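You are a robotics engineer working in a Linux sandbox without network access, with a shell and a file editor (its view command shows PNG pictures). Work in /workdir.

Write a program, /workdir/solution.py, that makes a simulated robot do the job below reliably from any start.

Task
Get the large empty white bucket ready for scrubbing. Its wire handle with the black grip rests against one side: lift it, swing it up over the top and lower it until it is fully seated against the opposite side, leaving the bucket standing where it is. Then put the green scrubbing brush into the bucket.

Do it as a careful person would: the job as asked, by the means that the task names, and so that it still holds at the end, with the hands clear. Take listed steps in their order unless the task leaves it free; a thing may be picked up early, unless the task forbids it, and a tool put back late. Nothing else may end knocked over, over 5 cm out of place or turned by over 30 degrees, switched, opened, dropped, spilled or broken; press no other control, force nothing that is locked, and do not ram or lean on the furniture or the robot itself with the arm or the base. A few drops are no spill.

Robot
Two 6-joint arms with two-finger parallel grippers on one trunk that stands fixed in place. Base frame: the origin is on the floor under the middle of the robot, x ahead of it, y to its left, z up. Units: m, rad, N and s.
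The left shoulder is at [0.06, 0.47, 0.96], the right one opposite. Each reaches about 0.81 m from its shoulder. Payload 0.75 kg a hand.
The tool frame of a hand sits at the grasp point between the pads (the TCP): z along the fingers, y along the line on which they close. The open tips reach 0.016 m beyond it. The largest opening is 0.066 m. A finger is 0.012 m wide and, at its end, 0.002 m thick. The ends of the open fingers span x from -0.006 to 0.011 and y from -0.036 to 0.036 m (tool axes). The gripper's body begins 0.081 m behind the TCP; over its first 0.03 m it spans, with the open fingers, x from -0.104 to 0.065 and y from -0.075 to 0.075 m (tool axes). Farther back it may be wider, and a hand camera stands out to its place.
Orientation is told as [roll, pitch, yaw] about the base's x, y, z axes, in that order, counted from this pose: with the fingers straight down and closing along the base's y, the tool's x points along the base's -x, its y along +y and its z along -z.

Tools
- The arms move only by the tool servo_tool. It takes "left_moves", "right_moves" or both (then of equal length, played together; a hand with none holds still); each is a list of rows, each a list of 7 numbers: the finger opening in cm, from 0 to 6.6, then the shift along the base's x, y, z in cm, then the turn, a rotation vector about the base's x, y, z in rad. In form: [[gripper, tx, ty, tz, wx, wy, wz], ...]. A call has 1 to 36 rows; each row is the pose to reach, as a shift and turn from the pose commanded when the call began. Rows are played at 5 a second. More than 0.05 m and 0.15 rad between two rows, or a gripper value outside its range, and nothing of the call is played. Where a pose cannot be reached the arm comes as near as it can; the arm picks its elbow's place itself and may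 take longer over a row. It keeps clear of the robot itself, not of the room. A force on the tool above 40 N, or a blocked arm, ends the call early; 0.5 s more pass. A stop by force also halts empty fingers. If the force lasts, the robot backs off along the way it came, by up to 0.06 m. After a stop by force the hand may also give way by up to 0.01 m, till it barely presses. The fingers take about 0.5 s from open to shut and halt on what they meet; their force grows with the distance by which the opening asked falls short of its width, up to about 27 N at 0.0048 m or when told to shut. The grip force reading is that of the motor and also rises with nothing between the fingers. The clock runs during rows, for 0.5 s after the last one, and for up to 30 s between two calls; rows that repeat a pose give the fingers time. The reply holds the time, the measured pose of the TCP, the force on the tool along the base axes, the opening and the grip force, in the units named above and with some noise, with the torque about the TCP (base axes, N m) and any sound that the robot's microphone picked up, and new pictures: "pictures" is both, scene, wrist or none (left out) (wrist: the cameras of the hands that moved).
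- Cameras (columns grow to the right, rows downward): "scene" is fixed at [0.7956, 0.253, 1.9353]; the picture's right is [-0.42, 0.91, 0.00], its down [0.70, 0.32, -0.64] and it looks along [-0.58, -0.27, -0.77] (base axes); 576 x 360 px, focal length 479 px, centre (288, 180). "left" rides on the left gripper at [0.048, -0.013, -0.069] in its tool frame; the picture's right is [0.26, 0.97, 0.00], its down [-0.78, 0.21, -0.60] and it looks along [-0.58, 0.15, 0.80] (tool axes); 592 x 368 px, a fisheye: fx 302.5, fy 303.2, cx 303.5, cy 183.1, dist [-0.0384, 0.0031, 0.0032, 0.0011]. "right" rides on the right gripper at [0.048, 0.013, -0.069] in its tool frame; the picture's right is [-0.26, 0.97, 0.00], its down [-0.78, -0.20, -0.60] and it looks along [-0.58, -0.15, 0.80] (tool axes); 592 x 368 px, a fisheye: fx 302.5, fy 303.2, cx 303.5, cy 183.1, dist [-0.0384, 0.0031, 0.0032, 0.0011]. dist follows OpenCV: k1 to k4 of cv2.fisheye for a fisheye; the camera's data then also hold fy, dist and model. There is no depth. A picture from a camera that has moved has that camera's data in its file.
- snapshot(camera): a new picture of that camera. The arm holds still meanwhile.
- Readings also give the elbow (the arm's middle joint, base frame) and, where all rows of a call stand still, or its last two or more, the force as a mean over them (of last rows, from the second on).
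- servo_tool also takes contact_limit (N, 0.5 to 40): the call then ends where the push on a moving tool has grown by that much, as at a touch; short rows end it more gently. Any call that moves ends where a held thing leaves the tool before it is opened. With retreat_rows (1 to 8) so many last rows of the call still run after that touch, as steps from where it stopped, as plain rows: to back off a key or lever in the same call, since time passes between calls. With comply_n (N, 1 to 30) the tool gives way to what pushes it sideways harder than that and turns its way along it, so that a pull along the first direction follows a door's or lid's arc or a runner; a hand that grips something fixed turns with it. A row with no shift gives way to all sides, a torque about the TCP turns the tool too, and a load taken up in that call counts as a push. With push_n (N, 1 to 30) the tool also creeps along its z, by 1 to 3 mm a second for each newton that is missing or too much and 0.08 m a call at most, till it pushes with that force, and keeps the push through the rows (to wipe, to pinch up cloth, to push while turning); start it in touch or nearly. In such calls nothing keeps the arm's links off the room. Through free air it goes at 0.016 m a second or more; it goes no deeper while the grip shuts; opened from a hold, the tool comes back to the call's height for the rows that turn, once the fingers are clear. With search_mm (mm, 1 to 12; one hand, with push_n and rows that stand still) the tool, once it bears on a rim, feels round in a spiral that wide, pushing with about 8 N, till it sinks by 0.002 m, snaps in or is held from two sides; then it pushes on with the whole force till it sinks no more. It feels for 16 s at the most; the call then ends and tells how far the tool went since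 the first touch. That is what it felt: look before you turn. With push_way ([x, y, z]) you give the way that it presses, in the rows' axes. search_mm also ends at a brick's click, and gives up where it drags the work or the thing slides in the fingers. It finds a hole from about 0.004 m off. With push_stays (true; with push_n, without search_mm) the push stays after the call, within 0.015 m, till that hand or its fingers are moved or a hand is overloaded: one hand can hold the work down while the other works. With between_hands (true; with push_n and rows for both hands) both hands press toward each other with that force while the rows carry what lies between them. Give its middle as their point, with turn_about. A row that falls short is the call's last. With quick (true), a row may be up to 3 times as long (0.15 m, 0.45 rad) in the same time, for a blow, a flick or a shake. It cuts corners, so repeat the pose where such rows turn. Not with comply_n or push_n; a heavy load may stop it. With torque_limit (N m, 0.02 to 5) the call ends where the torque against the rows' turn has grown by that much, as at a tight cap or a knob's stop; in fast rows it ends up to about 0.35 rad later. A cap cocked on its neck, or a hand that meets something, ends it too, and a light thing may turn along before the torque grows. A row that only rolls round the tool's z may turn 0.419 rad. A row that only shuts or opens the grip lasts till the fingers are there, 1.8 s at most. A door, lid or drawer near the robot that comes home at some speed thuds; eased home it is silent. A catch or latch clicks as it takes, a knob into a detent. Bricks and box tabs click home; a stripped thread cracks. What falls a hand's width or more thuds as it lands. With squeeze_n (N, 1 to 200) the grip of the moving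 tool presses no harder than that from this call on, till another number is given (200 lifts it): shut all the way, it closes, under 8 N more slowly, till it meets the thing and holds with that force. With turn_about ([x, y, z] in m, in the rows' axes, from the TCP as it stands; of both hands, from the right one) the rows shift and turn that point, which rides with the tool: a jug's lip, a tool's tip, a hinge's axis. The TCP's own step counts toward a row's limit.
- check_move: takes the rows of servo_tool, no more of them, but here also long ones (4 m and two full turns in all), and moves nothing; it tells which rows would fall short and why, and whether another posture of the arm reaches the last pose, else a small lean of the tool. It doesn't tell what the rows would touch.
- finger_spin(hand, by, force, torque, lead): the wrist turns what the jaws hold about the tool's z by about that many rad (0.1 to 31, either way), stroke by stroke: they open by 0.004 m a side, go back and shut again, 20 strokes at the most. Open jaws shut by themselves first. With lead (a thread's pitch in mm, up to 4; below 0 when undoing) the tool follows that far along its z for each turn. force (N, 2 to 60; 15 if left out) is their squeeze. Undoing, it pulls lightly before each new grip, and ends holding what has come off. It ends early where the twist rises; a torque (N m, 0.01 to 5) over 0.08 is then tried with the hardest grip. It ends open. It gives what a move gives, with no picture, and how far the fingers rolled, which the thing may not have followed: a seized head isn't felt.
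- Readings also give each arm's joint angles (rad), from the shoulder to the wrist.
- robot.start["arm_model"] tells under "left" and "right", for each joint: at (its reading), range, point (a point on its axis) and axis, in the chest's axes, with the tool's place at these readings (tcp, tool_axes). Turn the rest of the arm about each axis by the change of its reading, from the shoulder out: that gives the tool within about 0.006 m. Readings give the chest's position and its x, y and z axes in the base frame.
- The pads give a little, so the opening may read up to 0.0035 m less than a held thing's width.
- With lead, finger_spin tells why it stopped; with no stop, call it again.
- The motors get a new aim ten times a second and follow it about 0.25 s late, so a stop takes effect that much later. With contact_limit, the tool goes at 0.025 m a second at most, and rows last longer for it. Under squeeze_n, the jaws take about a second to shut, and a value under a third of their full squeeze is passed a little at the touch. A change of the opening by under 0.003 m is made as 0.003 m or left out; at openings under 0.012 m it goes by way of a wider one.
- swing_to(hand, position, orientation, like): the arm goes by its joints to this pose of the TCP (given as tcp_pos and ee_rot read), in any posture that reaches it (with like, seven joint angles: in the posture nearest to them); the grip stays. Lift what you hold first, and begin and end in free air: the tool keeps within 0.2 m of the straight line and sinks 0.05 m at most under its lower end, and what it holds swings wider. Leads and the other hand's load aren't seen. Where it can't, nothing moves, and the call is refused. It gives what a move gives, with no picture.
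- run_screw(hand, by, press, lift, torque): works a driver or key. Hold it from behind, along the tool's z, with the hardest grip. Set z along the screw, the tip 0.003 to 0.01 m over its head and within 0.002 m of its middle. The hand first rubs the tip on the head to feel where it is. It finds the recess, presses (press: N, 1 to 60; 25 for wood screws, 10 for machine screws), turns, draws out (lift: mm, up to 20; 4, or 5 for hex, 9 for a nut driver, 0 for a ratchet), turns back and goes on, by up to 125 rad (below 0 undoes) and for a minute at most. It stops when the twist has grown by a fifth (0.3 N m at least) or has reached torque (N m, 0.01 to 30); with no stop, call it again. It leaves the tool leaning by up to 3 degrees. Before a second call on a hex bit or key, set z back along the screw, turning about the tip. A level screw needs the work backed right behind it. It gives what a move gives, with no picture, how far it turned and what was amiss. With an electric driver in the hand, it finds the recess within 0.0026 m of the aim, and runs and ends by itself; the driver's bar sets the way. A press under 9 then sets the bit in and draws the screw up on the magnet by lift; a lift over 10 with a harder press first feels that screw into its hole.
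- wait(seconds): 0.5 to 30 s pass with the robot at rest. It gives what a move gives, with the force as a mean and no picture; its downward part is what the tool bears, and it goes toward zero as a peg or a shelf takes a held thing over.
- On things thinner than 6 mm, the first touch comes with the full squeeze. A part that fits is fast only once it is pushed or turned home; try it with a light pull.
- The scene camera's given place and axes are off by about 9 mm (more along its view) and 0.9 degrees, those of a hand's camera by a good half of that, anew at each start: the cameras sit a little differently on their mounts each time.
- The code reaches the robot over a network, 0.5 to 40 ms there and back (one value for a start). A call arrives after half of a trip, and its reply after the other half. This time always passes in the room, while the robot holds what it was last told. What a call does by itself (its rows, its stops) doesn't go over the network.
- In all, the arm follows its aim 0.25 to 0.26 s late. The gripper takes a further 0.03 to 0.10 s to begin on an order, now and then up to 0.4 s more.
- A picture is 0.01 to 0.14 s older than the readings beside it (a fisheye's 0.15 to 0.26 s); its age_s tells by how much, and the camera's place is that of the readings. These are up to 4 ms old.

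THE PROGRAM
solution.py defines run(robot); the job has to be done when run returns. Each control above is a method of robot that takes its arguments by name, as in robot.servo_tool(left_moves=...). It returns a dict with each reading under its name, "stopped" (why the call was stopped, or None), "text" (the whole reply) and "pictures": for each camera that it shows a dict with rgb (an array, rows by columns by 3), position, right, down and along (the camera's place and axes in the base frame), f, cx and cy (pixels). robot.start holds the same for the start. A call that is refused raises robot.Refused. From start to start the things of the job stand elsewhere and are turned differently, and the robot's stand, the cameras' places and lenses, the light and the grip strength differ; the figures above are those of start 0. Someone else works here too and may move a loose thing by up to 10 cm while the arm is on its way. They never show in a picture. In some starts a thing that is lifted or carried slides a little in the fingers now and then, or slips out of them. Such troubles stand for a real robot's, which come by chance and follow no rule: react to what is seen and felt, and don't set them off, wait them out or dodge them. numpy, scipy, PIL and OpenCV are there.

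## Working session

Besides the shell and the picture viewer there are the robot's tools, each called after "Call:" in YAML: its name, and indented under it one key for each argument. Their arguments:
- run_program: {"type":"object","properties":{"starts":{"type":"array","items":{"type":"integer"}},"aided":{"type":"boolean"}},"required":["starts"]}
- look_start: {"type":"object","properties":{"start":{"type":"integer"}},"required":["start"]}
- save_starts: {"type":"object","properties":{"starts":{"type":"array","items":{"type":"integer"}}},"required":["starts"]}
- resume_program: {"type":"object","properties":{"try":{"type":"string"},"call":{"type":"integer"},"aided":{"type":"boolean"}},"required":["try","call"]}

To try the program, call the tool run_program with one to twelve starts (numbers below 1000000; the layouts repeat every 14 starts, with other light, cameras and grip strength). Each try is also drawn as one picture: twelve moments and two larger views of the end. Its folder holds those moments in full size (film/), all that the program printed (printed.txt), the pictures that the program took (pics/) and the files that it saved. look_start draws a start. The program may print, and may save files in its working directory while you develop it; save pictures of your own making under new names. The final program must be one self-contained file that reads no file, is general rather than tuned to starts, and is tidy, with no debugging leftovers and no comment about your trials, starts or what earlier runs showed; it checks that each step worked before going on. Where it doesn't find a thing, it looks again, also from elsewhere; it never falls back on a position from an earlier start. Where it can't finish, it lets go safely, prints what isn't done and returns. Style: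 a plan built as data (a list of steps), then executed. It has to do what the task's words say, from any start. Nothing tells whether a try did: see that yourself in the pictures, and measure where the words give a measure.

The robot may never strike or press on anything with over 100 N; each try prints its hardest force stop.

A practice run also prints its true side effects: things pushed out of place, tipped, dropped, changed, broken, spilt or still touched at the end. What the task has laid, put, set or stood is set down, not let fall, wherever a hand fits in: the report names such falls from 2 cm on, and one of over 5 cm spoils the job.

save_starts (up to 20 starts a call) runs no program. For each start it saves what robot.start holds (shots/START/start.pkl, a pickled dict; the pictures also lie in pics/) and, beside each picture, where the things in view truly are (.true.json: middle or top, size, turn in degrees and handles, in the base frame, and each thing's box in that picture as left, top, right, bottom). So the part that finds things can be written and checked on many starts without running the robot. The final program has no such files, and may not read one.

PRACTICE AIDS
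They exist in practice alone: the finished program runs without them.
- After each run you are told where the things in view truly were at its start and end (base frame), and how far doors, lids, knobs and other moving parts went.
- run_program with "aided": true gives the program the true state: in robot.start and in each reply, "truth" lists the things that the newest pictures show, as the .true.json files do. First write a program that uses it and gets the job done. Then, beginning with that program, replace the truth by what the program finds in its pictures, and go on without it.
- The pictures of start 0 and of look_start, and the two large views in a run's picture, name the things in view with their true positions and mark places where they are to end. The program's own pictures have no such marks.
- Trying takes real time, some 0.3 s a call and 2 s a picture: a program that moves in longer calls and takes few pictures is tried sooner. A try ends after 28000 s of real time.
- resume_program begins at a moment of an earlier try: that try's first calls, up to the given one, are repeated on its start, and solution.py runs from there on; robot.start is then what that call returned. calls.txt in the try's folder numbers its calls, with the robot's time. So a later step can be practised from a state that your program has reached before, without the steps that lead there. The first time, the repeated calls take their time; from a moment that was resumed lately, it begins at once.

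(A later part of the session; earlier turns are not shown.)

```bash
cd /workdir && cat src/*.py | cmp - solution.py && echo same && wc -l solution.py && python3 -m py_compile solution.py && ls
```

```text
same
1654 solution.py
__pycache__
dev
pics
runs
shots
solution.py
src
start0
```

```bash
cd /workdir && sed -n 1,520p solution.py
```

```text
"""Swings the bucket's wire handle over to its other side, then sets the scrubbing brush down in the bucket.

The bucket, its handle and the brush are found by laying their outlines on the edges in the cameras' pictures, which
also tells how the arms' readings err. One fingertip lifts the wire and bears it all the way round. The brush is taken
by its bar, passed to the other hand if that one reaches the bucket's floor better, and let go once it bears there.
The steps are listed in PLAN, at the end of this file.
"""
import copy
import itertools
from collections import Counter
from contextlib import suppress
from dataclasses import dataclass
from typing import Callable

import cv2
import numpy as np
from scipy.ndimage import minimum_filter, uniform_filter1d
from scipy.spatial.transform import Rotation

# ----------------------------------------------------------------------------
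# Geometry helpers
# ----------------------------------------------------------------------------
X, Y, Z = np.eye(3)


def unit(v):
    v = np.asarray(v, float)
    return v / (np.linalg.norm(v, axis=-1, keepdims=True) + 1e-12)


def norm(v):
    return np.linalg.norm(v, axis=-1)


def wrap(angle):
    return (angle + np.pi) % (2 * np.pi) - np.pi


def turn(axis, angle):
    """Rotation matrices about base axis 0, 1 or 2, for any array of angles."""
    angle = np.asarray(angle, float)
    i, j = (axis + 1) % 3, (axis + 2) % 3
    m = np.zeros(angle.shape + (3, 3))
    m[..., axis, axis] = 1
    m[..., i, i] = m[..., j, j] = np.cos(angle)
    m[..., j, i] = np.sin(angle)
    m[..., i, j] = -m[..., j, i]
    return m


def from_rotvec(w):
    return cv2.Rodrigues(np.array(w, float))[0]


def to_rotvec(m):
    return Rotation.from_matrix(m).as_rotvec()


def frame(z, y):
    """Axes with the given z, and y as near to the given one as can be."""
    z = unit(z)
    y = unit(y - z * np.sum(z * y, -1, keepdims=True))
    y, z = np.broadcast_arrays(y, z)
    return np.stack([np.cross(y, z), y, z], -1)


def apply(axes, v):
    return np.einsum('...ij,...j->...i', axes, v)


# ----------------------------------------------------------------------------
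# The arms: kinematics and shape
# ----------------------------------------------------------------------------
SHOULDER = {'left': np.array([0.06, 0.47, 0.96]), 'right': np.array([0.06, -0.47, 0.96])}
READING_SIGN = {'left': np.array([-1, 1, 1, -1, 1, -1]), 'right': np.ones(6)}
OTHER = {'left': 'right', 'right': 'left'}
UPPER_ARM, FOREARM, HAND, ELBOW_BEND = 0.30585, 0.3, 0.2, 0.19595
JOINT_LOW = np.array([-3.054, -1.815, 0.035, -3.054, -1.8326, -3.054])
JOINT_HIGH = np.array([3.054, 1.2217, 3.1067, 3.054, 2.199, 3.054])
FINGERS_DOWN = np.diag([-1.0, 1.0, -1.0])
FINGERTIP = np.array([0.0039, 0.0, 0.016])
OPEN = 0.066


def forward(hand, q):
    """TCP, tool axes, elbow and wrist for joint angles (..., 6)."""
    q = np.moveaxis(np.asarray(q, float), -1, 0)
    base = turn(2, q[0])
    elbow = SHOULDER[hand] + (base @ turn(1, q[1] + ELBOW_BEND))[..., 2] * UPPER_ARM
    axes = base @ turn(1, q[1] + q[2])
    wrist = elbow + axes[..., 2] * FOREARM
    axes = axes @ turn(2, q[3]) @ turn(1, q[4]) @ turn(2, q[5])
    return wrist + axes[..., 2] * HAND, axes, elbow, wrist


def inverse(hand, tcp, axes, flip):
    """Joint angles for tool poses (flip: sign of the wrist's bend), and how far they are from any limit."""
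    w = tcp - axes[..., 2] * HAND - SHOULDER[hand]
    d = np.clip(norm(w), 0.05, UPPER_ARM + FOREARM - 1e-5)
    q0 = np.arctan2(w[..., 1], w[..., 0])
    q1 = (np.arctan2(norm(w[..., :2]), w[..., 2]) - ELBOW_BEND
          - np.arccos((UPPER_ARM ** 2 + d ** 2 - FOREARM ** 2) / (2 * UPPER_ARM * d)))
    bend = np.pi - np.arccos((UPPER_ARM ** 2 + FOREARM ** 2 - d ** 2) / (2 * UPPER_ARM * FOREARM))
    m = np.swapaxes(turn(2, q0) @ turn(1, q1 + bend + ELBOW_BEND), -1, -2) @ axes
    q = np.stack([q0, q1, bend + ELBOW_BEND,
                  np.arctan2(flip * m[..., 1, 2], flip * m[..., 0, 2]),
                  flip * np.arccos(np.clip(m[..., 2, 2], -1, 1)),
                  np.arctan2(flip * m[..., 2, 1], -flip * m[..., 2, 0])], -1)
    room = np.minimum(q - JOINT_LOW, JOINT_HIGH - q).min(-1)
    return q, np.minimum.reduce([room, bend - 0.2, abs(q[..., 4]) - 0.15, 3 * (norm(w[..., :2]) - 0.07)])


def hand_spheres(hand, gap):
    """Spheres (x, y, z, radius) in tool axes that cover the hand."""
    side = np.sign(SHOULDER[hand][1])
    body = [[0.002, y, -0.088, 0.024] for y in (-0.058, -0.03, 0, 0.03, 0.058)]
    body += [[0.054, -0.013 * side, -0.077, 0.016], [0.04, -0.013 * side, -0.1, 0.018],
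             [-0.078, 0, -0.112, 0.03], [-0.04, 0, -0.112, 0.02],
             [0, 0, -0.12, 0.032], [0, 0, -0.16, 0.03], [0, 0, -0.2, 0.034]]
    for s in (-1, 1):
        body += [[0, s * (gap / 2 + 0.016), -0.05, 0.024], [0.002, s * (gap / 2 + 0.009), -0.015, 0.013],
                 [0.004, s * (gap / 2 + 0.003), 0.009, 0.007]]
    return np.array(body)


def arm_spheres(hand, q, tool):
    """Centres (..., n, 3) and radii (n) of the spheres that cover the arm and the given tool spheres."""
    tcp, axes, elbow, wrist = forward(hand, q)
    along = np.linspace(0, 1, 9)[:-1, None]
    fore = elbow[..., None, :] + (wrist - elbow)[..., None, :] * along
    upper = SHOULDER[hand] + (elbow - SHOULDER[hand])[..., None, :] * along[5::2]
    held = tcp[..., None, :] + tool[:, :3] @ np.swapaxes(axes, -1, -2)
    return np.concatenate([upper, fore, held], -2), np.r_[0.05, 0.05, 0.045, 0.04, [0.031] * 6, tool[:, 3]]


# ----------------------------------------------------------------------------
# Obstacles and paths
# ----------------------------------------------------------------------------
TABLE = 0.86
BUCKET_HEIGHT, RIM_RADIUS, FOOT_RADIUS, WALL_SLOPE = 0.265, 0.140, 0.1043, 0.1174


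def outside(*gaps):
    """Distance to a solid from the distances to each of its faces."""
    gaps = np.stack(np.broadcast_arrays(*gaps), -1)
    return norm(np.maximum(gaps, 0)) + np.minimum(gaps.max(-1), 0)


def room_distance(p):
    """Distance to the bench, the things along its back, and the robot's pole and pedestals."""
    x, y, z = np.moveaxis(p, -1, 0)
    return np.minimum.reduce([
        z - TABLE,
        outside(0.62 - x, 0.02 - y, z - 1.0),
        outside(0.52 - x, 0.5 - y, z - 1.08),
        np.hypot(x + 0.1, y) - 0.05,
        outside(np.hypot(x - 0.06, abs(y) - 0.47) - 0.07, z - 0.97)])


def bucket_distance(p, centre, hollow=False):
    """Distance to the bucket: to its wall alone, or to a solid that also holds its lowered handle."""
    r, z = norm(p[..., :2] - centre), p[..., 2] - TABLE
    wall = FOOT_RADIUS + np.clip(z, 0, BUCKET_HEIGHT) * (RIM_RADIUS - FOOT_RADIUS) / BUCKET_HEIGHT
    if hollow:
        return outside(abs(r - wall + 0.003) - 0.003, z - BUCKET_HEIGHT)
    return outside(r - wall - 0.015, z - BUCKET_HEIGHT)


def sphere_distance(p, centres, radii):
    return (norm(p[..., None, :] - centres) - radii).min(-1)


def joint_line(a, b, step):
    n = max(1, int(np.ceil(abs(b - a).max() / step)))
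    return a + (b - a) * np.linspace(0, 1, n + 1)[:, None]


def plan_path(start, goal, clearance, margin):
    """Corner points of a joint path that keeps the margin, as far as its two ends allow; None if there is none."""
    rng = np.random.default_rng()
    ends = np.array([start, goal])
    at_ends = clearance(ends)

    def free(a, b):
        line = joint_line(a, b, 0.04)
        needed = np.minimum((at_ends - 0.004 + 0.06 * norm(line[:, None] - ends)).min(1), margin)
        flips = line[1:][line[1:, 4] * line[:-1, 4] <= 0]
        bent = forward('left', line)[3] - SHOULDER['left']
        return ((clearance(line) >= needed).all() and (norm(bent[:, :2]) > 0.05).all()
                and (len(flips) == 0 or clearance(flips).min() > 2 * margin))

    if free(start, goal):
        return [start, goal]
    found, shortest = None, np.inf
    for spread in np.repeat([0.25, 0.4, 0.6, 0.9], 150):
        corners = [start, goal] if rng.random() < 0.6 else [start + (goal - start) * rng.random()]
        corners = [q + rng.normal(size=6) * spread * [0.7, 0.7, 0.7, 1, 1, 1] - [0, spread * 0.5, 0, 0, 0, 0]
                   for q in corners]
        path = [start] + [np.clip(q, JOINT_LOW + [0.1, 0.1, 0.5, 0.1, 0.1, 0.1], JOINT_HIGH - 0.1)
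                          for q in corners] + [goal]
        length = sum(norm(b - a) for a, b in zip(path, path[1:]))
        if length < shortest and min(abs(q[4]) for q in path[1:-1]) > 0.3 and all(map(free, path, path[1:])):
            found, shortest = path, length
        if found is not None and rng.random() < 0.01:
            break
    return found


# ----------------------------------------------------------------------------
# Driving an arm
# ----------------------------------------------------------------------------
class Trouble(Exception):
    """A step did not go as it should."""


class Arm:
    """Drives one arm by its joints, making up for the errors of their readings and for the way they trail."""

    def __init__(self, robot, hand):
        self.robot, self.hand = robot, hand
        self.reading = robot.start
        self.error = np.zeros(6)
        self.learnt_lag = np.zeros((2, 6))
        self.home = self.aim = self.read_q
        self.adrift = True
        self.gap = OPEN
        self.load = np.zeros((0, 4))

    @property
    def read_q(self):
        return np.array(self.reading[self.hand + '_joint angles'])[[0, 1, 3, 4, 5, 6]] * READING_SIGN[self.hand]

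    @property
    def q(self):
        return self.read_q + self.error

    @property
    def pose(self):
        return forward(self.hand, self.q)[:2]

    @property
    def opening(self):
        return self.reading[self.hand + '_finger_gap']

    @property
    def has_brush(self):
        return self.gap == 0 and 0.011 < self.opening < 0.034

    def spheres(self, q=None):
        tool = np.vstack([hand_spheres(self.hand, self.opening), self.load])
        return arm_spheres(self.hand, self.q if q is None else q, tool)

    def lag(self, q):
        """How far each joint rests from its command after turning up (row 0) or down (row 1)."""
        tcp, _, elbow, wrist = forward(self.hand, q)
        lever = ((tcp + elbow + wrist) / 3 - SHOULDER[self.hand]) @ [np.cos(q[0]), np.sin(q[0]), 0]
        return self.learnt_lag + np.array([[-0.002, -0.0075 + 0.035 * lever, -0.001, -0.003, -0.002, -0.002],
                                           [0.004, 0.0105 + 0.09 * lever, 0.012, 0.002, 0.007, 0.004]])

    def _play(self, aims, gaps):
        """Plays joint aims as rows of servo_tool; False if the arm was stopped."""
        while len(aims):
            tcp, axes = forward(self.hand, np.vstack([self.aim, aims[:36]]))[:2]
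            turns = to_rotvec(axes[1:] @ axes[0].T)
            n = int(np.argmax(np.r_[norm(turns) > 2.5, True]))
            rows = np.c_[np.clip(gaps[:n] * 100, 0, 6.6), (tcp[1:n + 1] - tcp[0]) * 100, turns[:n]]
            self.reading = self.robot.servo_tool(**{self.hand + '_moves': rows.tolist()})
            self.aim, self.gap, aims, gaps = aims[n - 1], gaps[n - 1], aims[n:], gaps[n:]
            if self.reading['stopped'] or 'out of reach' in self.reading['text']:
                self.aim, self.adrift = self.read_q, True
                return False
        return True

    def follow(self, path, step=0.01, gaps=None):
        """Follows postures (and finger openings) by about a step (m) each row; False if it was stopped."""
        self.anchor()
        gaps = np.full(len(path), self.gap) if gaps is None else gaps
        corners = np.vstack([np.r_[self.read_q, self.gap], np.c_[path - self.error, gaps]])
        fine = np.vstack([corners[:1]] + [joint_line(a, b, 0.003)[1:] for a, b in zip(corners, corners[1:])])
        tcp, axes = forward(self.hand, fine[:, :6])[:2]
        turns = norm(to_rotvec(axes[1:] @ np.swapaxes(axes[:-1], 1, 2)))
        way = np.cumsum(np.maximum(norm(np.diff(tcp, axis=0)) / step, turns / min(6 * step, 0.1)))
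        rows = fine[np.r_[1 + np.searchsorted(way, np.linspace(0, way[-1], int(way[-1]) + 2)[1:-1]), -1]]
        aims, at, aim, moved = [], self.read_q, np.r_[self.aim, self.gap], np.zeros(6)
        for row in rows:
            q, lag = row[:6], self.lag(row[:6])
            due = abs(q - at) > 0.0015
            moved = np.where(due, np.where((q - at) * moved > 0, moved, 0) + q - at, moved)
            new = np.r_[np.where(due, q - np.where(q > at, lag[0], lag[1]), aim[:6]), row[6]]
            tcp, axes = forward(self.hand, [aim[:6], new[:6]])[:2]
            parts = int(max(norm(tcp[1] - tcp[0]) / 0.04, norm(to_rotvec(axes[1] @ axes[0].T)) / 0.13)) + 1
            aims.extend(np.linspace(aim, new, parts + 1)[1:])
            at, aim = np.where(due, q, at), new
        aims = np.array(aims)
        if not self._play(np.clip(aims[:, :6], JOINT_LOW + 0.005, JOINT_HIGH - 0.005), aims[:, 6]):
            return False
        left_over = np.clip(self.read_q - rows[-1, :6], -0.008, 0.008)
        self.learnt_lag += 0.3 * left_over * np.array([moved > 0.003, moved < -0.003])
        return True

    def swing(self, q):
        """One short hop with swing_to, which also fixes the commanded pose; False if it was stopped."""
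        q = q - self.error
        tcp, axes = forward(self.hand, q)[:2]
        self.reading = self.robot.swing_to(
            hand=self.hand, position=tcp.tolist(),
            orientation=Rotation.from_matrix(axes @ FINGERS_DOWN).as_euler('xyz').tolist(),
            like=np.insert(q * READING_SIGN[self.hand], 2, 0).tolist())
        self.adrift = bool(self.reading['stopped'])
        self.aim = self.read_q if self.adrift else q
        return not self.adrift

    def anchor(self):
        """At first and after a stop the commanded pose is only roughly known: commands the posture as it is."""
        if self.adrift:
            with suppress(self.robot.Refused):
                self.swing(self.q)

    def travel(self, goal, clearance, step=0.03):
        """Goes to a posture through free air; where the wrist is nearly straight, it swings."""
        corners = plan_path(self.q, goal, clearance, 0.03) or plan_path(self.q, goal, clearance, 0.018)
        if corners is None:
            raise Trouble(f'the {self.hand} arm finds no free way')
        path = np.vstack([joint_line(a, b, 0.02)[1:] for a, b in zip(corners, corners[1:])])
        straight = abs(path[:, 4] - self.error[4]) < 0.1
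        for part in np.split(np.arange(len(path)), np.flatnonzero(np.diff(straight)) + 1):
            if straight[part[0]]:
                done = self.swing(path[min(part[-1] + 1, len(path) - 1)])
            else:
                done = self.follow(path[part], step)
            if not done or abs(self.q - path[part[-1]]).max() > 0.2:
                raise Trouble(f'the {self.hand} arm was stopped on its way')

    def trace(self, tcp, axes, step=0.01, gaps=None):
        """Follows tool poses that lie close together, with the wrist bent as it is now."""
        path, room = inverse(self.hand, tcp, axes, np.sign(self.q[4]))
        if room.min() < -0.05 or abs(np.diff(np.vstack([self.q, path]), axis=0)).max() > 0.6:
            raise Trouble(f'a pose is beyond the {self.hand} arm')
        if not self.follow(path, step, gaps):
            raise Trouble(f'the {self.hand} arm was stopped')

    def move(self, tcp, axes, step=0.01, within=None):
        """Goes straight to a tool pose; with a tolerance, it corrects what is left a few times."""
        for _ in range(3):
            here, now = self.pose
            part = np.linspace(0, 1, 11)[1:, None]
            between = Rotation.from_rotvec(part * to_rotvec(axes @ now.T)).as_matrix() @ now
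            self.trace(here + (tcp - here) * part, between, step)
            if within is None or norm(self.pose[0] - tcp) < within:
                break

    def grip(self, gap):
        self._play(np.array([self.aim] * 3), np.full(3, gap))


# ----------------------------------------------------------------------------
# Cameras and the fitting of outlines
# ----------------------------------------------------------------------------
class Lens:
    """Maps between camera axes and pixels, for a pinhole or a fisheye."""

    def __init__(self, picture):
        self.focal = np.array([picture['f'], picture.get('fy', picture['f'])])
        self.centre = np.array([picture['cx'], picture['cy']])
        self.dist = picture['dist'] if picture.get('model') == 'fisheye' else None

    def _warp(self, angle):
        return angle * np.polyval([*self.dist[::-1], 1], angle * angle)

    def pixels(self, p):
        if self.dist is None:
            return p[..., :2] / np.maximum(p[..., 2:], 1e-6) * self.focal + self.centre
        r = norm(p[..., :2]) + 1e-12
        return p[..., :2] * (self._warp(np.arctan2(r, p[..., 2])) / r)[..., None] * self.focal + self.centre

    def rays(self, pixels):
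        m = (pixels - self.centre) / self.focal
        r = norm(m)[..., None]
        angle = np.arctan(r) if self.dist is None else r.copy()
        for _ in range(0 if self.dist is None else 8):
            angle -= self._warp(angle) - r
        return np.concatenate([unit(m) * np.sin(angle), np.cos(angle)], -1)


def sample(image, pixels):
    flat = pixels.reshape(-1, 2).astype(np.float32)
    grid = np.vstack([flat, np.zeros((-len(flat) % 1024, 2), np.float32)]).reshape(-1, 1024, 2)
    values = cv2.remap(image, grid, None, cv2.INTER_LINEAR, borderMode=cv2.BORDER_REPLICATE)
    return values.reshape(-1, *image.shape[2:])[:len(flat)].reshape(pixels.shape[:-1] + image.shape[2:])


def even_tones(rgb):
    """Smoothed picture in which an edge in the shade counts about as much as one in the light."""
    return cv2.GaussianBlur(np.sqrt(rgb.astype(np.float32) + 8) / 5, (0, 0), 0.7)


def edges_across(image, pixels, normals, reach, polarity):
    """Offsets and strengths of the best edges along each normal (polarity 1: brighter ahead, 0: either way)."""
    s = np.arange(-reach - 1, reach + 1.01, 0.5)
    line = pixels[:, None] + s[:, None] * normals[:, None]
    sideways = (normals[:, ::-1] * [-1, 1])[:, None]
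    values = sum(sample(image, line + k * sideways) for k in (-2, -0.7, 0.7, 2)) / 4
    step = values[:, 2:] - values[:, :-2]
    step = np.where(polarity[:, None] * step.mean(-1) < 0, 0, np.sqrt((step * step).mean(-1)))
    a, b, c = step[:, :-2], step[:, 1:-1], step[:, 2:]
    peaks = np.where((b >= a) & (b > c), b, 0)
    offsets = s[2:-2] + 0.5 * np.clip(0.5 * (a - c) / np.minimum(a - 2 * b + c, -1e-9), -1, 1)
    strongest = np.argsort(-peaks, 1)[:, :7]
    peaks = np.take_along_axis(peaks, strongest, 1)
    return np.take_along_axis(offsets, strongest, 1), np.clip((peaks - 0.006) / (peaks + 0.025), 0, 1)


@dataclass
class Fit:
    """quality: the share of an outline that lies on edges; support: its evidence, for comparing guesses."""
    x: np.ndarray
    information: np.ndarray
    quality: float = 0.0
    support: float = -np.inf


def guess_steps(step, cov, slope, offsets, strength, weight, sigma, count=300):
    """Draws changes of the parameters by pairing a few points with edges, each in keeping with those before it."""
    rng, chance = np.random.default_rng(0), weight * strength.max(1) + 1e-9
    steps, cov = np.tile(step, (count, 1)), np.tile(cov, (count, 1, 1))
    for i in rng.choice(len(slope), (14, count), p=chance / chance.sum()):
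        gain = apply(cov, slope[i])
        variance = (gain * slope[i]).sum(1) + sigma ** 2
        misses = offsets[i] - (steps * slope[i]).sum(1)[:, None]
        odds = strength[i] * np.exp(-0.25 * misses ** 2 / variance[:, None])
        miss = misses[np.arange(count), (odds / rng.exponential(size=odds.shape)).argmax(1)]
        share = gain * ((odds.max(1) > 0.05) / variance)[:, None]
        steps += share * miss[:, None]
        cov -= share[:, :, None] * gain[:, None]
    return steps


def align(image, blind, outline, project, mean, information, reaches, start=None):
    """Finds the parameters that lay an outline on a picture's edges, given a Gaussian prior.

    outline(x) gives points, the steps between them, polarities and weights; project(x, points) gives pixels.
    """
    x, size = np.array(mean if start is None else start), len(mean)
    for reach in reaches:
        points, tangents, polarity, weight = outline(x)
        pixels = project(x, points)
        seen = (sample(blind, pixels) < 0.5) & (weight > 0)
        if seen.sum() < 12:
            return Fit(mean, information)
        points, tangents, polarity, weight, pixels = (v[seen] for v in (points, tangents, polarity, weight, pixels))
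        along = (project(x, points + tangents * 0.01) - pixels) * 100
        normals, weight = unit(along)[:, ::-1] * [1, -1], weight * np.minimum(norm(along) / 4, 1.5)
        offsets, strength = edges_across(image, pixels, normals, reach, polarity)
        strength *= sample(blind, pixels[:, None] + offsets[..., None] * normals[:, None]) < 0.5
        slope = np.stack([((project(x + e * 1e-5, points) - pixels) * normals).sum(1) * 1e5 for e in np.eye(size)], 1)
        pull = information @ (mean - x)

        def judge(steps, sigma):
            match = strength * np.exp(-0.5 * (((steps @ slope.T)[..., None] - offsets) / sigma) ** 2)
            away = x + steps - mean
            return match.max(-1) @ weight - 0.5 * ((away @ information) * away).sum(1), match

        sigma, steps = max(0.8, reach / 14), np.zeros((1, size))
        if reach > 3:
            guesses = guess_steps(mean - x, np.linalg.inv(information), slope, offsets, strength, weight, sigma)
            steps = np.vstack([steps, guesses[np.argsort(-judge(guesses, 1.5 * sigma)[0])[:24]]])
        for s in sigma * np.array([2.5, 2, 1.5, 1.2, 1, 1, 1]):
            match = judge(steps, s)[1]
            w = match.max(-1) * weight / s ** 2
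            hessian = (slope.T * w[:, None]) @ slope + information
            target = offsets[np.arange(len(points)), match.argmax(-1)]
            steps = np.linalg.solve(hessian, ((w * target) @ slope + pull)[..., None])[..., 0]
        score, match = judge(steps, sigma)
        top = score.argmax()
        x = x + steps[top]
    return Fit(x, hessian[top], match[top].max(-1) @ weight / weight.sum(), score[top] - 0.3 * weight.sum())


# ----------------------------------------------------------------------------
# The hand cameras, placed by the fingertips that they see
# ----------------------------------------------------------------------------
def finger_edges(side, gap):
    """Front and rear corner of a fingertip, and the directions of the edges that run back from them."""
    return (np.array([0.0088, side * (gap / 2 + 0.0022), 0.016]), np.array([-0.001, side * gap / 2, 0.016]),
            np.array([0.207, side * 0.418, -1]), np.array([-0.36, side * 0.1, -1]))


def finger_outline(gap):
    points, tangents = [], []
    for side in (-1, 1):
        front, rear, front_way, rear_way = finger_edges(side, gap)
        points += [front + np.linspace(0.002, 0.022, 12)[:, None] * front_way,
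                   rear + np.linspace(0.002, 0.008, 8)[:, None] * X,
                   rear + np.linspace(0.003, 0.035, 12)[:, None] * rear_way]
        tangents += [np.tile(side * front_way, (12, 1)), np.tile(side * X, (8, 1)), np.tile(-side * rear_way, (12, 1))]
    return np.vstack(points), 0.0013 * np.vstack(tangents), np.ones(64), np.ones(64)


def nominal_mount(hand):
    side = np.sign(SHOULDER[hand][1])
    axes = frame([-0.577, 0.153 * side, 0.802], np.cross([-0.577, 0.153 * side, 0.802], [0.256 * side, 0.967, 0]))
    return np.array([0.048, -0.013 * side, -0.069]), axes


def shifted(pose, change):
    return pose[0] + change[:3], from_rotvec(change[3:]) @ pose[1]


def find_mount(hand, picture, gap):
    """Position and axes of a hand's camera in the tool frame, and how well its picture shows them."""
    lens, mount = Lens(picture), nominal_mount(hand)
    information = np.diag([0, 0, 0, 1, 1, 1]) / 0.005 ** 2
    information[:3, :3] = mount[1] @ np.diag(np.array([0.0032, 0.0032, 0.008]) ** -2) @ mount[1].T

    def project(x, points):
        position, axes = shifted(mount, x)
        return lens.pixels((points - position) @ axes)

    fit = align(even_tones(picture['rgb']), np.zeros(picture['rgb'].shape[:2], np.float32),
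                lambda x: finger_outline(gap), project, np.zeros(6), information, (36, 16, 6, 3))
```

Call:
run_program:
  starts: [5006,5007,5008,5009,5010,5011,5012,5013,5014,5015,5016,5017]
  aided: false

```text
start 5006: the program ran to its end; ended at 225 s after 144 calls; force stops 0; side effects: none; picture: runs/044_start5006/film.png
truly, at the start (base frame, m): bucket handle middle [0.364, 0.023, 1.098], turned to 93.0 degrees (shut 93.0, open -93.0); scrubbing brush middle [0.442, 0.282, 0.902], turned -19.0 degrees; bucket middle [0.442, -0.084, 0.992], turned -144.0 degrees; wooden spoon middle [0.49, 0.53, 0.868], turned 88.0 degrees
truly, at the end (base frame, m): bucket handle middle [0.52, -0.191, 1.098], turned to -93.0 degrees (shut 93.0, open -93.0); scrubbing brush middle [0.442, -0.079, 0.906], turned -135.0 degrees; bucket middle [0.441, -0.085, 0.992], turned -144.0 degrees; wooden spoon middle [0.49, 0.53, 0.868], turned 88.0 degrees
truly, parts that move: bucket handle turns from 93 (shut) to -93 (open) degrees: 93 at the start, -93 to 93 on the way, -93 at the end; bench burner knob turns from 0 (shut) to 160 (open) degrees: 0 at the start, 0 to 0 on the way, 0 at the end; bench burner spark button slides from 0 (shut) to 6 (open) mm: -0 at the start, -0 to -0 on the way, -0 at the end
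Done: the handle is seated on the other side and the brush is in the bucket.

start 5007: the program ran to its end; ended at 254 s after 167 calls; force stops 0; side effects: none; picture: runs/044_start5007/film.png
truly, at the start (base frame, m): bucket handle middle [0.442, 0.078, 1.098], turned to 93.0 degrees (shut 93.0, open -93.0); scrubbing brush middle [0.494, 0.234, 0.902], turned -69.0 degrees; bucket middle [0.49, -0.046, 0.992], turned -159.0 degrees; wooden spoon middle [0.55, 0.58, 0.868], turned 88.0 degrees
truly, at the end (base frame, m): bucket handle middle [0.536, -0.171, 1.098], turned to -93.0 degrees (shut 93.0, open -93.0); scrubbing brush middle [0.488, -0.045, 0.906], turned 42.0 degrees; bucket middle [0.489, -0.046, 0.992], turned -159.0 degrees; wooden spoon middle [0.55, 0.58, 0.868], turned 88.0 degrees
truly, parts that move: bucket handle turns from 93 (shut) to -93 (open) degrees: 93 at the start, -93 to 93 on the way, -93 at the end; bench burner spark button slides from 0 (shut) to 6 (open) mm: -0 at the start, -0 to -0 on the way, -0 at the end; bench burner knob turns from 0 (shut) to 160 (open) degrees: 0 at the start, 0 to 0 on the way, 0 at the end
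Could not get the brush into the better hand: the left arm was stopped on its way.
Done: the handle is seated on the other side and the brush is in the bucket.

start 5008: the program ran to its end; ended at 207 s after 123 calls; force stops 0; side effects: none; picture: runs/044_start5008/film.png
truly, at the start (base frame, m): bucket handle middle [0.287, -0.076, 1.098], turned to 93.0 degrees (shut 93.0, open -93.0); scrubbing brush middle [0.343, 0.272, 0.902], turned 152.0 degrees; bucket middle [0.405, -0.015, 0.992], turned -63.0 degrees; wooden spoon middle [0.452, 0.63, 0.868], turned 88.0 degrees; bench burner knob middle [0.632, 0.428, 0.923], turned to 0.0 degrees (shut 0.0, open 160.0)
truly, at the end (base frame, m): bucket handle middle [0.522, 0.048, 1.098], turned to -93.0 degrees (shut 93.0, open -93.0); scrubbing brush middle [0.401, -0.006, 0.906], turned 125.0 degrees; bucket middle [0.405, -0.014, 0.992], turned -62.0 degrees; wooden spoon middle [0.452, 0.63, 0.868], turned 88.0 degrees; bench burner knob middle [0.632, 0.428, 0.923], turned to 0.0 degrees (shut 0.0, open 160.0); bench burner spark button middle [0.634, 0.32, 0.923], slid to -0.0 (shut 0.0, open 0.006)
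truly, parts that move: bucket handle turns from 93 (shut) to -93 (open) degrees: 93 at the start, -93 to 93 on the way, -93 at the end; bench burner knob turns from 0 (shut) to 160 (open) degrees: 0 at the start, 0 to 0 on the way, 0 at the end; bench burner spark button slides from 0 (shut) to 6 (open) mm: -0 at the start, -0 to -0 on the way, -0 at the end
Could not pick up the brush: the brush is not where it was.
Done: the handle is seated on the other side and the brush is in the bucket.

start 5009: the program ran to its end; ended at 310 s after 189 calls; force stops 0; side effects: none; picture: runs/044_start5009/film.png
truly, at the start (base frame, m): bucket handle middle [0.251, -0.107, 1.098], turned to 93.0 degrees (shut 93.0, open -93.0); scrubbing brush middle [0.473, 0.309, 0.902], turned -29.0 degrees; bucket middle [0.381, -0.079, 0.992], turned -78.0 degrees; wooden spoon middle [0.505, 0.58, 0.868], turned 88.0 degrees; bench burner knob middle [0.632, 0.378, 0.923], turned to 0.0 degrees (shut 0.0, open 160.0)
truly, at the end (base frame, m): bucket handle middle [0.51, -0.051, 1.098], turned to -93.0 degrees (shut 93.0, open -93.0); scrubbing brush middle [0.378, -0.08, 0.906], turned -127.0 degrees; bucket middle [0.38, -0.078, 0.992], turned -78.0 degrees; wooden spoon middle [0.505, 0.58, 0.868], turned 88.0 degrees; bench burner knob middle [0.632, 0.378, 0.923], turned to 0.0 degrees (shut 0.0, open 160.0)
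truly, parts that move: bucket handle turns from 93 (shut) to -93 (open) degrees: 93 at the start, -93 to 93 on the way, -93 at the end; bench burner knob turns from 0 (shut) to 160 (open) degrees: 0 at the start, 0 to 0 on the way, 0 at the end; bench burner spark button slides from 0 (shut) to 6 (open) mm: -0 at the start, -0 to -0 on the way, -0 at the end
Could not pick up the brush: the left arm was stopped.
Could not pick up the brush: the left arm was stopped.
Done: the handle is seated on the other side and the brush is in the bucket.

start 5010: the program ran to its end; ended at 211 s after 135 calls; force stops 0; side effects: none; picture: runs/044_start5010/film.png
truly, at the start (base frame, m): bucket handle middle [0.373, -0.015, 1.098], turned to 93.0 degrees (shut 93.0, open -93.0); scrubbing brush middle [0.341, 0.161, 0.902], turned 168.0 degrees; bucket middle [0.479, -0.095, 0.992], turned -127.0 degrees; wooden spoon middle [0.542, 0.53, 0.868], turned 88.0 degrees
truly, at the end (base frame, m): bucket handle middle [0.584, -0.176, 1.098], turned to -93.0 degrees (shut 93.0, open -93.0); scrubbing brush middle [0.487, -0.091, 0.906], turned 44.0 degrees; bucket middle [0.477, -0.097, 0.992], turned -127.0 degrees; wooden spoon middle [0.542, 0.53, 0.868], turned 88.0 degrees
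truly, parts that move: bucket handle turns from 93 (shut) to -93 (open) degrees: 93 at the start, -93 to 93 on the way, -93 at the end; bench burner spark button slides from 0 (shut) to 6 (open) mm: -0 at the start, -0 to -0 on the way, -0 at the end; bench burner knob turns from 0 (shut) to 160 (open) degrees: 0 at the start, 0 to 0 on the way, 0 at the end
Done: the handle is seated on the other side and the brush is in the bucket.

start 5011: the program ran to its end; ended at 184 s after 114 calls; force stops 0; side effects: none; picture: runs/044_start5011/film.png
truly, at the start (base frame, m): bucket handle middle [0.399, -0.108, 1.098], turned to 93.0 degrees (shut 93.0, open -93.0); scrubbing brush middle [0.41, 0.336, 0.902], turned 101.0 degrees; bucket middle [0.46, 0.01, 0.992], turned -27.0 degrees; wooden spoon middle [0.545, 0.589, 0.868], turned 88.0 degrees; bench burner knob middle [0.632, 0.428, 0.923], turned to 0.0 degrees (shut 0.0, open 160.0)
truly, at the end (base frame, m): bucket handle middle [0.518, 0.128, 1.098], turned to -93.0 degrees (shut 93.0, open -93.0); scrubbing brush middle [0.453, 0.015, 0.906], turned -47.0 degrees; bucket middle [0.458, 0.01, 0.992], turned -27.0 degrees; wooden spoon middle [0.545, 0.589, 0.868], turned 88.0 degrees; bench burner knob middle [0.632, 0.428, 0.923], turned to 0.0 degrees (shut 0.0, open 160.0); bench burner spark button middle [0.634, 0.32, 0.923], slid to -0.0 (shut 0.0, open 0.006)
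truly, parts that move: bucket handle turns from 93 (shut) to -93 (open) degrees: 93 at the start, -93 to 93 on the way, -93 at the end; bench burner knob turns from 0 (shut) to 160 (open) degrees: 0 at the start, 0 to 0 on the way, 0 at the end; bench burner spark button slides from 0 (shut) to 6 (open) mm: -0 at the start, -0 to -0 on the way, -0 at the end
Done: the handle is seated on the other side and the brush is in the bucket.

start 5012: the program ran to its end; ended at 217 s after 139 calls; force stops 0; side effects: none; picture: runs/044_start5012/film.png
truly, at the start (base frame, m): bucket handle middle [0.325, -0.165, 1.098], turned to 93.0 degrees (shut 93.0, open -93.0); scrubbing brush middle [0.365, 0.089, 0.902], turned -65.0 degrees; bucket middle [0.458, -0.17, 0.992], turned -92.0 degrees; wooden spoon middle [0.481, 0.48, 0.868], turned 88.0 degrees; bench burner knob middle [0.632, 0.278, 0.923], turned to 0.0 degrees (shut 0.0, open 160.0)
truly, at the end (base frame, m): bucket handle middle [0.591, -0.176, 1.098], turned to -93.0 degrees (shut 93.0, open -93.0); scrubbing brush middle [0.459, -0.173, 0.906], turned -143.0 degrees; bucket middle [0.459, -0.173, 0.992], turned -91.0 degrees
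truly, parts that move: bucket handle turns from 93 (shut) to -93 (open) degrees: 93 at the start, -93 to 93 on the way, -93 at the end; bench burner knob turns from 0 (shut) to 160 (open) degrees: 0 at the start, 0 to 0 on the way, 0 at the end; bench burner spark button slides from 0 (shut) to 6 (open) mm: -0 at the start, -0 to -0 on the way, -0 at the end
Done: the handle is seated on the other side and the brush is in the bucket.

start 5013: the program ran to its end; ended at 222 s after 140 calls; force stops 0; side effects: none; picture: runs/044_start5013/film.png
truly, at the start (base frame, m): bucket handle middle [0.304, -0.146, 1.098], turned to 93.0 degrees (shut 93.0, open -93.0); scrubbing brush middle [0.505, 0.128, 0.902], turned 13.0 degrees; bucket middle [0.437, -0.142, 0.992], turned -88.0 degrees; wooden spoon middle [0.545, 0.426, 0.868], turned 88.0 degrees; bench burner knob middle [0.632, 0.278, 0.923], turned to 0.0 degrees (shut 0.0, open 160.0)
truly, at the end (base frame, m): bucket handle middle [0.57, -0.14, 1.098], turned to -93.0 degrees (shut 93.0, open -93.0); scrubbing brush middle [0.438, -0.144, 0.906], turned -138.0 degrees; bucket middle [0.437, -0.145, 0.992], turned -88.0 degrees; wooden spoon middle [0.545, 0.426, 0.868], turned 88.0 degrees
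truly, parts that move: bucket handle turns from 93 (shut) to -93 (open) degrees: 93 at the start, -93 to 93 on the way, -93 at the end; bench burner knob turns from 0 (shut) to 160 (open) degrees: 0 at the start, 0 to 0 on the way, 0 at the end; bench burner spark button slides from 0 (shut) to 6 (open) mm: -0 at the start, -0 to -0 on the way, -0 at the end
Done: the handle is seated on the other side and the brush is in the bucket.

start 5014: the program ran to its end; ended at 203 s after 124 calls; force stops 0; side effects: none; picture: runs/044_start5014/film.png
truly, at the start (base frame, m): bucket handle middle [0.245, 0.069, 1.098], turned to 93.0 degrees (shut 93.0, open -93.0); scrubbing brush middle [0.336, 0.31, 0.902], turned 152.0 degrees; bucket middle [0.372, 0.032, 0.992], turned -106.0 degrees; wooden spoon middle [0.472, 0.53, 0.868], turned 88.0 degrees; bench burner knob middle [0.632, 0.328, 0.923], turned to 0.0 degrees (shut 0.0, open 160.0)
truly, at the end (base frame, m): bucket handle middle [0.499, -0.006, 1.098], turned to -93.0 degrees (shut 93.0, open -93.0); scrubbing brush middle [0.365, 0.048, 0.906], turned 127.0 degrees; bucket middle [0.371, 0.031, 0.992], turned -106.0 degrees; wooden spoon middle [0.472, 0.53, 0.868], turned 88.0 degrees; bench burner knob middle [0.632, 0.328, 0.923], turned to 0.0 degrees (shut 0.0, open 160.0)
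truly, parts that move: bucket handle turns from 93 (shut) to -93 (open) degrees: 93 at the start, -93 to 93 on the way, -93 at the end; bench burner knob turns from 0 (shut) to 160 (open) degrees: 0 at the start, 0 to 0 on the way, 0 at the end; bench burner spark button slides from 0 (shut) to 6 (open) mm: -0 at the start, -0 to -0 on the way, -0 at the end
Could not pick up the brush: the brush is not where it was.
Done: the handle is seated on the other side and the brush is in the bucket.

start 5015: the program ran to its end; ended at 351 s after 231 calls; force stops 0; side effects: none; picture: runs/044_start5015/film.png
truly, at the start (base frame, m): bucket handle middle [0.364, 0.019, 1.098], turned to 93.0 degrees (shut 93.0, open -93.0); scrubbing brush middle [0.387, 0.36, 0.902], turned -54.0 degrees; bucket middle [0.444, -0.087, 0.992], turned -143.0 degrees; wooden spoon middle [0.56, 0.58, 0.868], turned 88.0 degrees
truly, at the end (base frame, m): bucket handle middle [0.524, -0.194, 1.098], turned to -93.0 degrees (shut 93.0, open -93.0); scrubbing brush middle [0.451, -0.077, 0.906], turned -134.0 degrees; bucket middle [0.444, -0.088, 0.992], turned -143.0 degrees; wooden spoon middle [0.56, 0.58, 0.868], turned 88.0 degrees
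truly, parts that move: bucket handle turns from 93 (shut) to -93 (open) degrees: 93 at the start, -93 to 93 on the way, -93 at the end; bench burner knob turns from 0 (shut) to 160 (open) degrees: 0 at the start, 0 to 0 on the way, 0 at the end; bench burner spark button slides from 0 (shut) to 6 (open) mm: -0 at the start, -0 to -0 on the way, -0 at the end
Could not swing the handle over the top: the handle slipped back.
Could not swing the handle over the top: the handle slipped back.
Could not swing the handle over the top: the handle slipped back.
Done: the handle is seated on the other side and the brush is in the bucket.

start 5016: the program ran to its end; ended at 202 s after 134 calls; force stops 0; side effects: none; picture: runs/044_start5016/film.png
truly, at the start (base frame, m): bucket handle middle [0.425, 0.021, 1.098], turned to 93.0 degrees (shut 93.0, open -93.0); scrubbing brush middle [0.391, 0.277, 0.902], turned 71.0 degrees; bucket middle [0.482, -0.099, 0.992], turned -155.0 degrees
truly, at the end (base frame, m): bucket handle middle [0.538, -0.219, 1.098], turned to -93.0 degrees (shut 93.0, open -93.0); scrubbing brush middle [0.484, -0.1, 0.906], turned 39.0 degrees; bucket middle [0.482, -0.099, 0.992], turned -155.0 degrees
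truly, parts that move: bucket handle turns from 93 (shut) to -93 (open) degrees: 93 at the start, -93 to 93 on the way, -93 at the end; bench burner knob turns from 0 (shut) to 160 (open) degrees: 0 at the start, 0 to 0 on the way, 0 at the end; bench burner spark button slides from 0 (shut) to 6 (open) mm: -0 at the start, -0 to -0 on the way, -0 at the end
Done: the handle is seated on the other side and the brush is in the bucket.

start 5017: the program ran to its end; ended at 214 s after 140 calls; force stops 0; side effects: none; picture: runs/044_start5017/film.png
truly, at the start (base frame, m): bucket handle middle [0.32, -0.02, 1.098], turned to 93.0 degrees (shut 93.0, open -93.0); scrubbing brush middle [0.431, 0.307, 0.902], turned 177.0 degrees; bucket middle [0.437, -0.084, 0.992], turned -119.0 degrees; wooden spoon middle [0.545, 0.539, 0.868], turned 88.0 degrees; bench burner knob middle [0.632, 0.378, 0.923], turned to 0.0 degrees (shut 0.0, open 160.0)
truly, at the end (base frame, m): bucket handle middle [0.552, -0.152, 1.098], turned to -93.0 degrees (shut 93.0, open -93.0); scrubbing brush middle [0.438, -0.079, 0.906], turned 45.0 degrees; bucket middle [0.436, -0.086, 0.992], turned -120.0 degrees; wooden spoon middle [0.545, 0.539, 0.868], turned 88.0 degrees; bench burner knob middle [0.632, 0.378, 0.923], turned to 0.0 degrees (shut 0.0, open 160.0)
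truly, parts that move: bucket handle turns from 93 (shut) to -93 (open) degrees: 93 at the start, -93 to 93 on the way, -93 at the end; bench burner knob turns from 0 (shut) to 160 (open) degrees: 0 at the start, 0 to 0 on the way, 0 at the end; bench burner spark button slides from 0 (shut) to 6 (open) mm: -0 at the start, -0 to -0 on the way, -0 at the end
Done: the handle is seated on the other side and the brush is in the bucket.
```

```bash
cd /workdir && cat src/*.py | cmp - solution.py && echo same; ls runs/044_start5015 runs/044_start5015/film; cat runs/044_start5015/calls.txt | cut -c1-200 | head -150
```

```text
same
runs/044_start5015:
calls.txt
film
film.png
pics
printed.txt
solution.py

runs/044_start5015/film:
00_0s.png
01_18s.png
02_44s.png
03_64s.png
04_89s.png
05_104s.png
06_139s.png
07_162s.png
08_206s.png
09_238s.png
10_300s.png
11_351s.png
1 0.8 s swing_to
2 1.6 s swing_to
3 2.6 s wait
4 2.6 s snapshot
5 6.5 s servo_tool
6 7.5 s wait
7 7.6 s snapshot
8 10.9 s servo_tool
9 11.9 s wait
10 12.0 s snapshot
11 17.9 s servo_tool
12 19.4 s servo_tool
13 20.4 s wait
14 20.5 s snapshot
15 22.7 s servo_tool
16 25.9 s servo_tool
17 26.9 s wait
18 26.9 s snapshot
19 27.8 s servo_tool
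20 30.8 s servo_tool
21 31.5 s servo_tool
22 32.9 s servo_tool
23 33.6 s servo_tool
24 38.2 s servo_tool
25 39.3 s wait
26 39.3 s snapshot
27 43.1 s servo_tool
28 44.1 s wait
29 44.2 s snapshot
30 46.2 s wait
31 47.6 s servo_tool
32 48.6 s wait
33 48.6 s snapshot
34 53.3 s servo_tool
35 54.3 s wait
36 54.4 s snapshot
37 57.1 s servo_tool
38 58.1 s wait
39 58.1 s snapshot
40 64.1 s servo_tool
41 65.4 s servo_tool
42 66.5 s wait
43 66.5 s snapshot
44 68.9 s servo_tool
45 72.1 s servo_tool
46 73.1 s wait
47 73.2 s snapshot
48 74.0 s servo_tool
49 77.0 s servo_tool
50 78.0 s servo_tool
51 79.6 s servo_tool
52 80.3 s servo_tool
53 81.0 s servo_tool
54 81.8 s servo_tool
55 82.5 s servo_tool
56 83.3 s servo_tool
57 87.8 s servo_tool
58 88.9 s wait
59 88.9 s snapshot
60 92.7 s servo_tool
61 93.7 s wait
62 93.8 s snapshot
63 95.9 s wait
64 97.3 s servo_tool
65 98.3 s wait
66 98.3 s snapshot
67 102.8 s servo_tool
68 103.8 s wait
69 103.8 s snapshot
70 106.7 s servo_tool
71 107.8 s wait
72 107.8 s snapshot
73 113.7 s servo_tool
74 115.0 s servo_tool
75 116.1 s wait
76 116.1 s snapshot
77 118.4 s servo_tool
78 121.7 s servo_tool
79 122.8 s wait
80 122.8 s snapshot
81 123.7 s servo_tool
82 126.6 s servo_tool
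83 127.3 s servo_tool
84 128.9 s servo_tool
85 129.6 s servo_tool
86 134.2 s servo_tool
87 135.2 s wait
88 135.3 s snapshot
89 139.1 s servo_tool
90 140.1 s wait
91 140.1 s snapshot
92 142.3 s wait
93 143.6 s servo_tool
94 144.6 s wait
95 144.7 s snapshot
96 149.3 s servo_tool
97 150.4 s wait
98 150.4 s snapshot
99 153.2 s servo_tool
100 154.2 s wait
101 154.3 s snapshot
102 160.3 s servo_tool
103 161.7 s servo_tool
104 162.7 s wait
105 162.8 s snapshot
106 165.0 s servo_tool
107 168.2 s servo_tool
108 169.2 s wait
109 169.2 s snapshot
110 170.1 s servo_tool
111 173.0 s servo_tool
112 173.8 s servo_tool
113 175.3 s servo_tool
114 176.1 s servo_tool
115 176.8 s servo_tool
116 177.6 s servo_tool
117 178.3 s servo_tool
118 182.8 s servo_tool
119 183.9 s wait
120 183.9 s snapshot
121 187.7 s servo_tool
122 188.8 s wait
123 188.8 s snapshot
124 194.3 s servo_tool
125 195.3 s wait
126 195.4 s snapshot
127 198.1 s servo_tool
128 199.1 s wait
129 199.2 s snapshot
130 202.0 s servo_tool
131 203.0 s wait
132 203.1 s snapshot
133 205.8 s servo_tool
134 206.8 s wait
135 206.8 s snapshot
136 207.9 s servo_tool
137 208.7 s servo_tool
138 209.4 s servo_tool
139 211.6 s servo_tool
140 212.6 s wait
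141 212.7 s snapshot
142 215.1 s servo_tool
143 215.9 s servo_tool
144 217.0 s servo_tool
145 218.3 s servo_tool
146 219.4 s wait
147 219.4 s snapshot
148 224.0 s servo_tool
149 225.0 s wait
150 225.1 s snapshot
```

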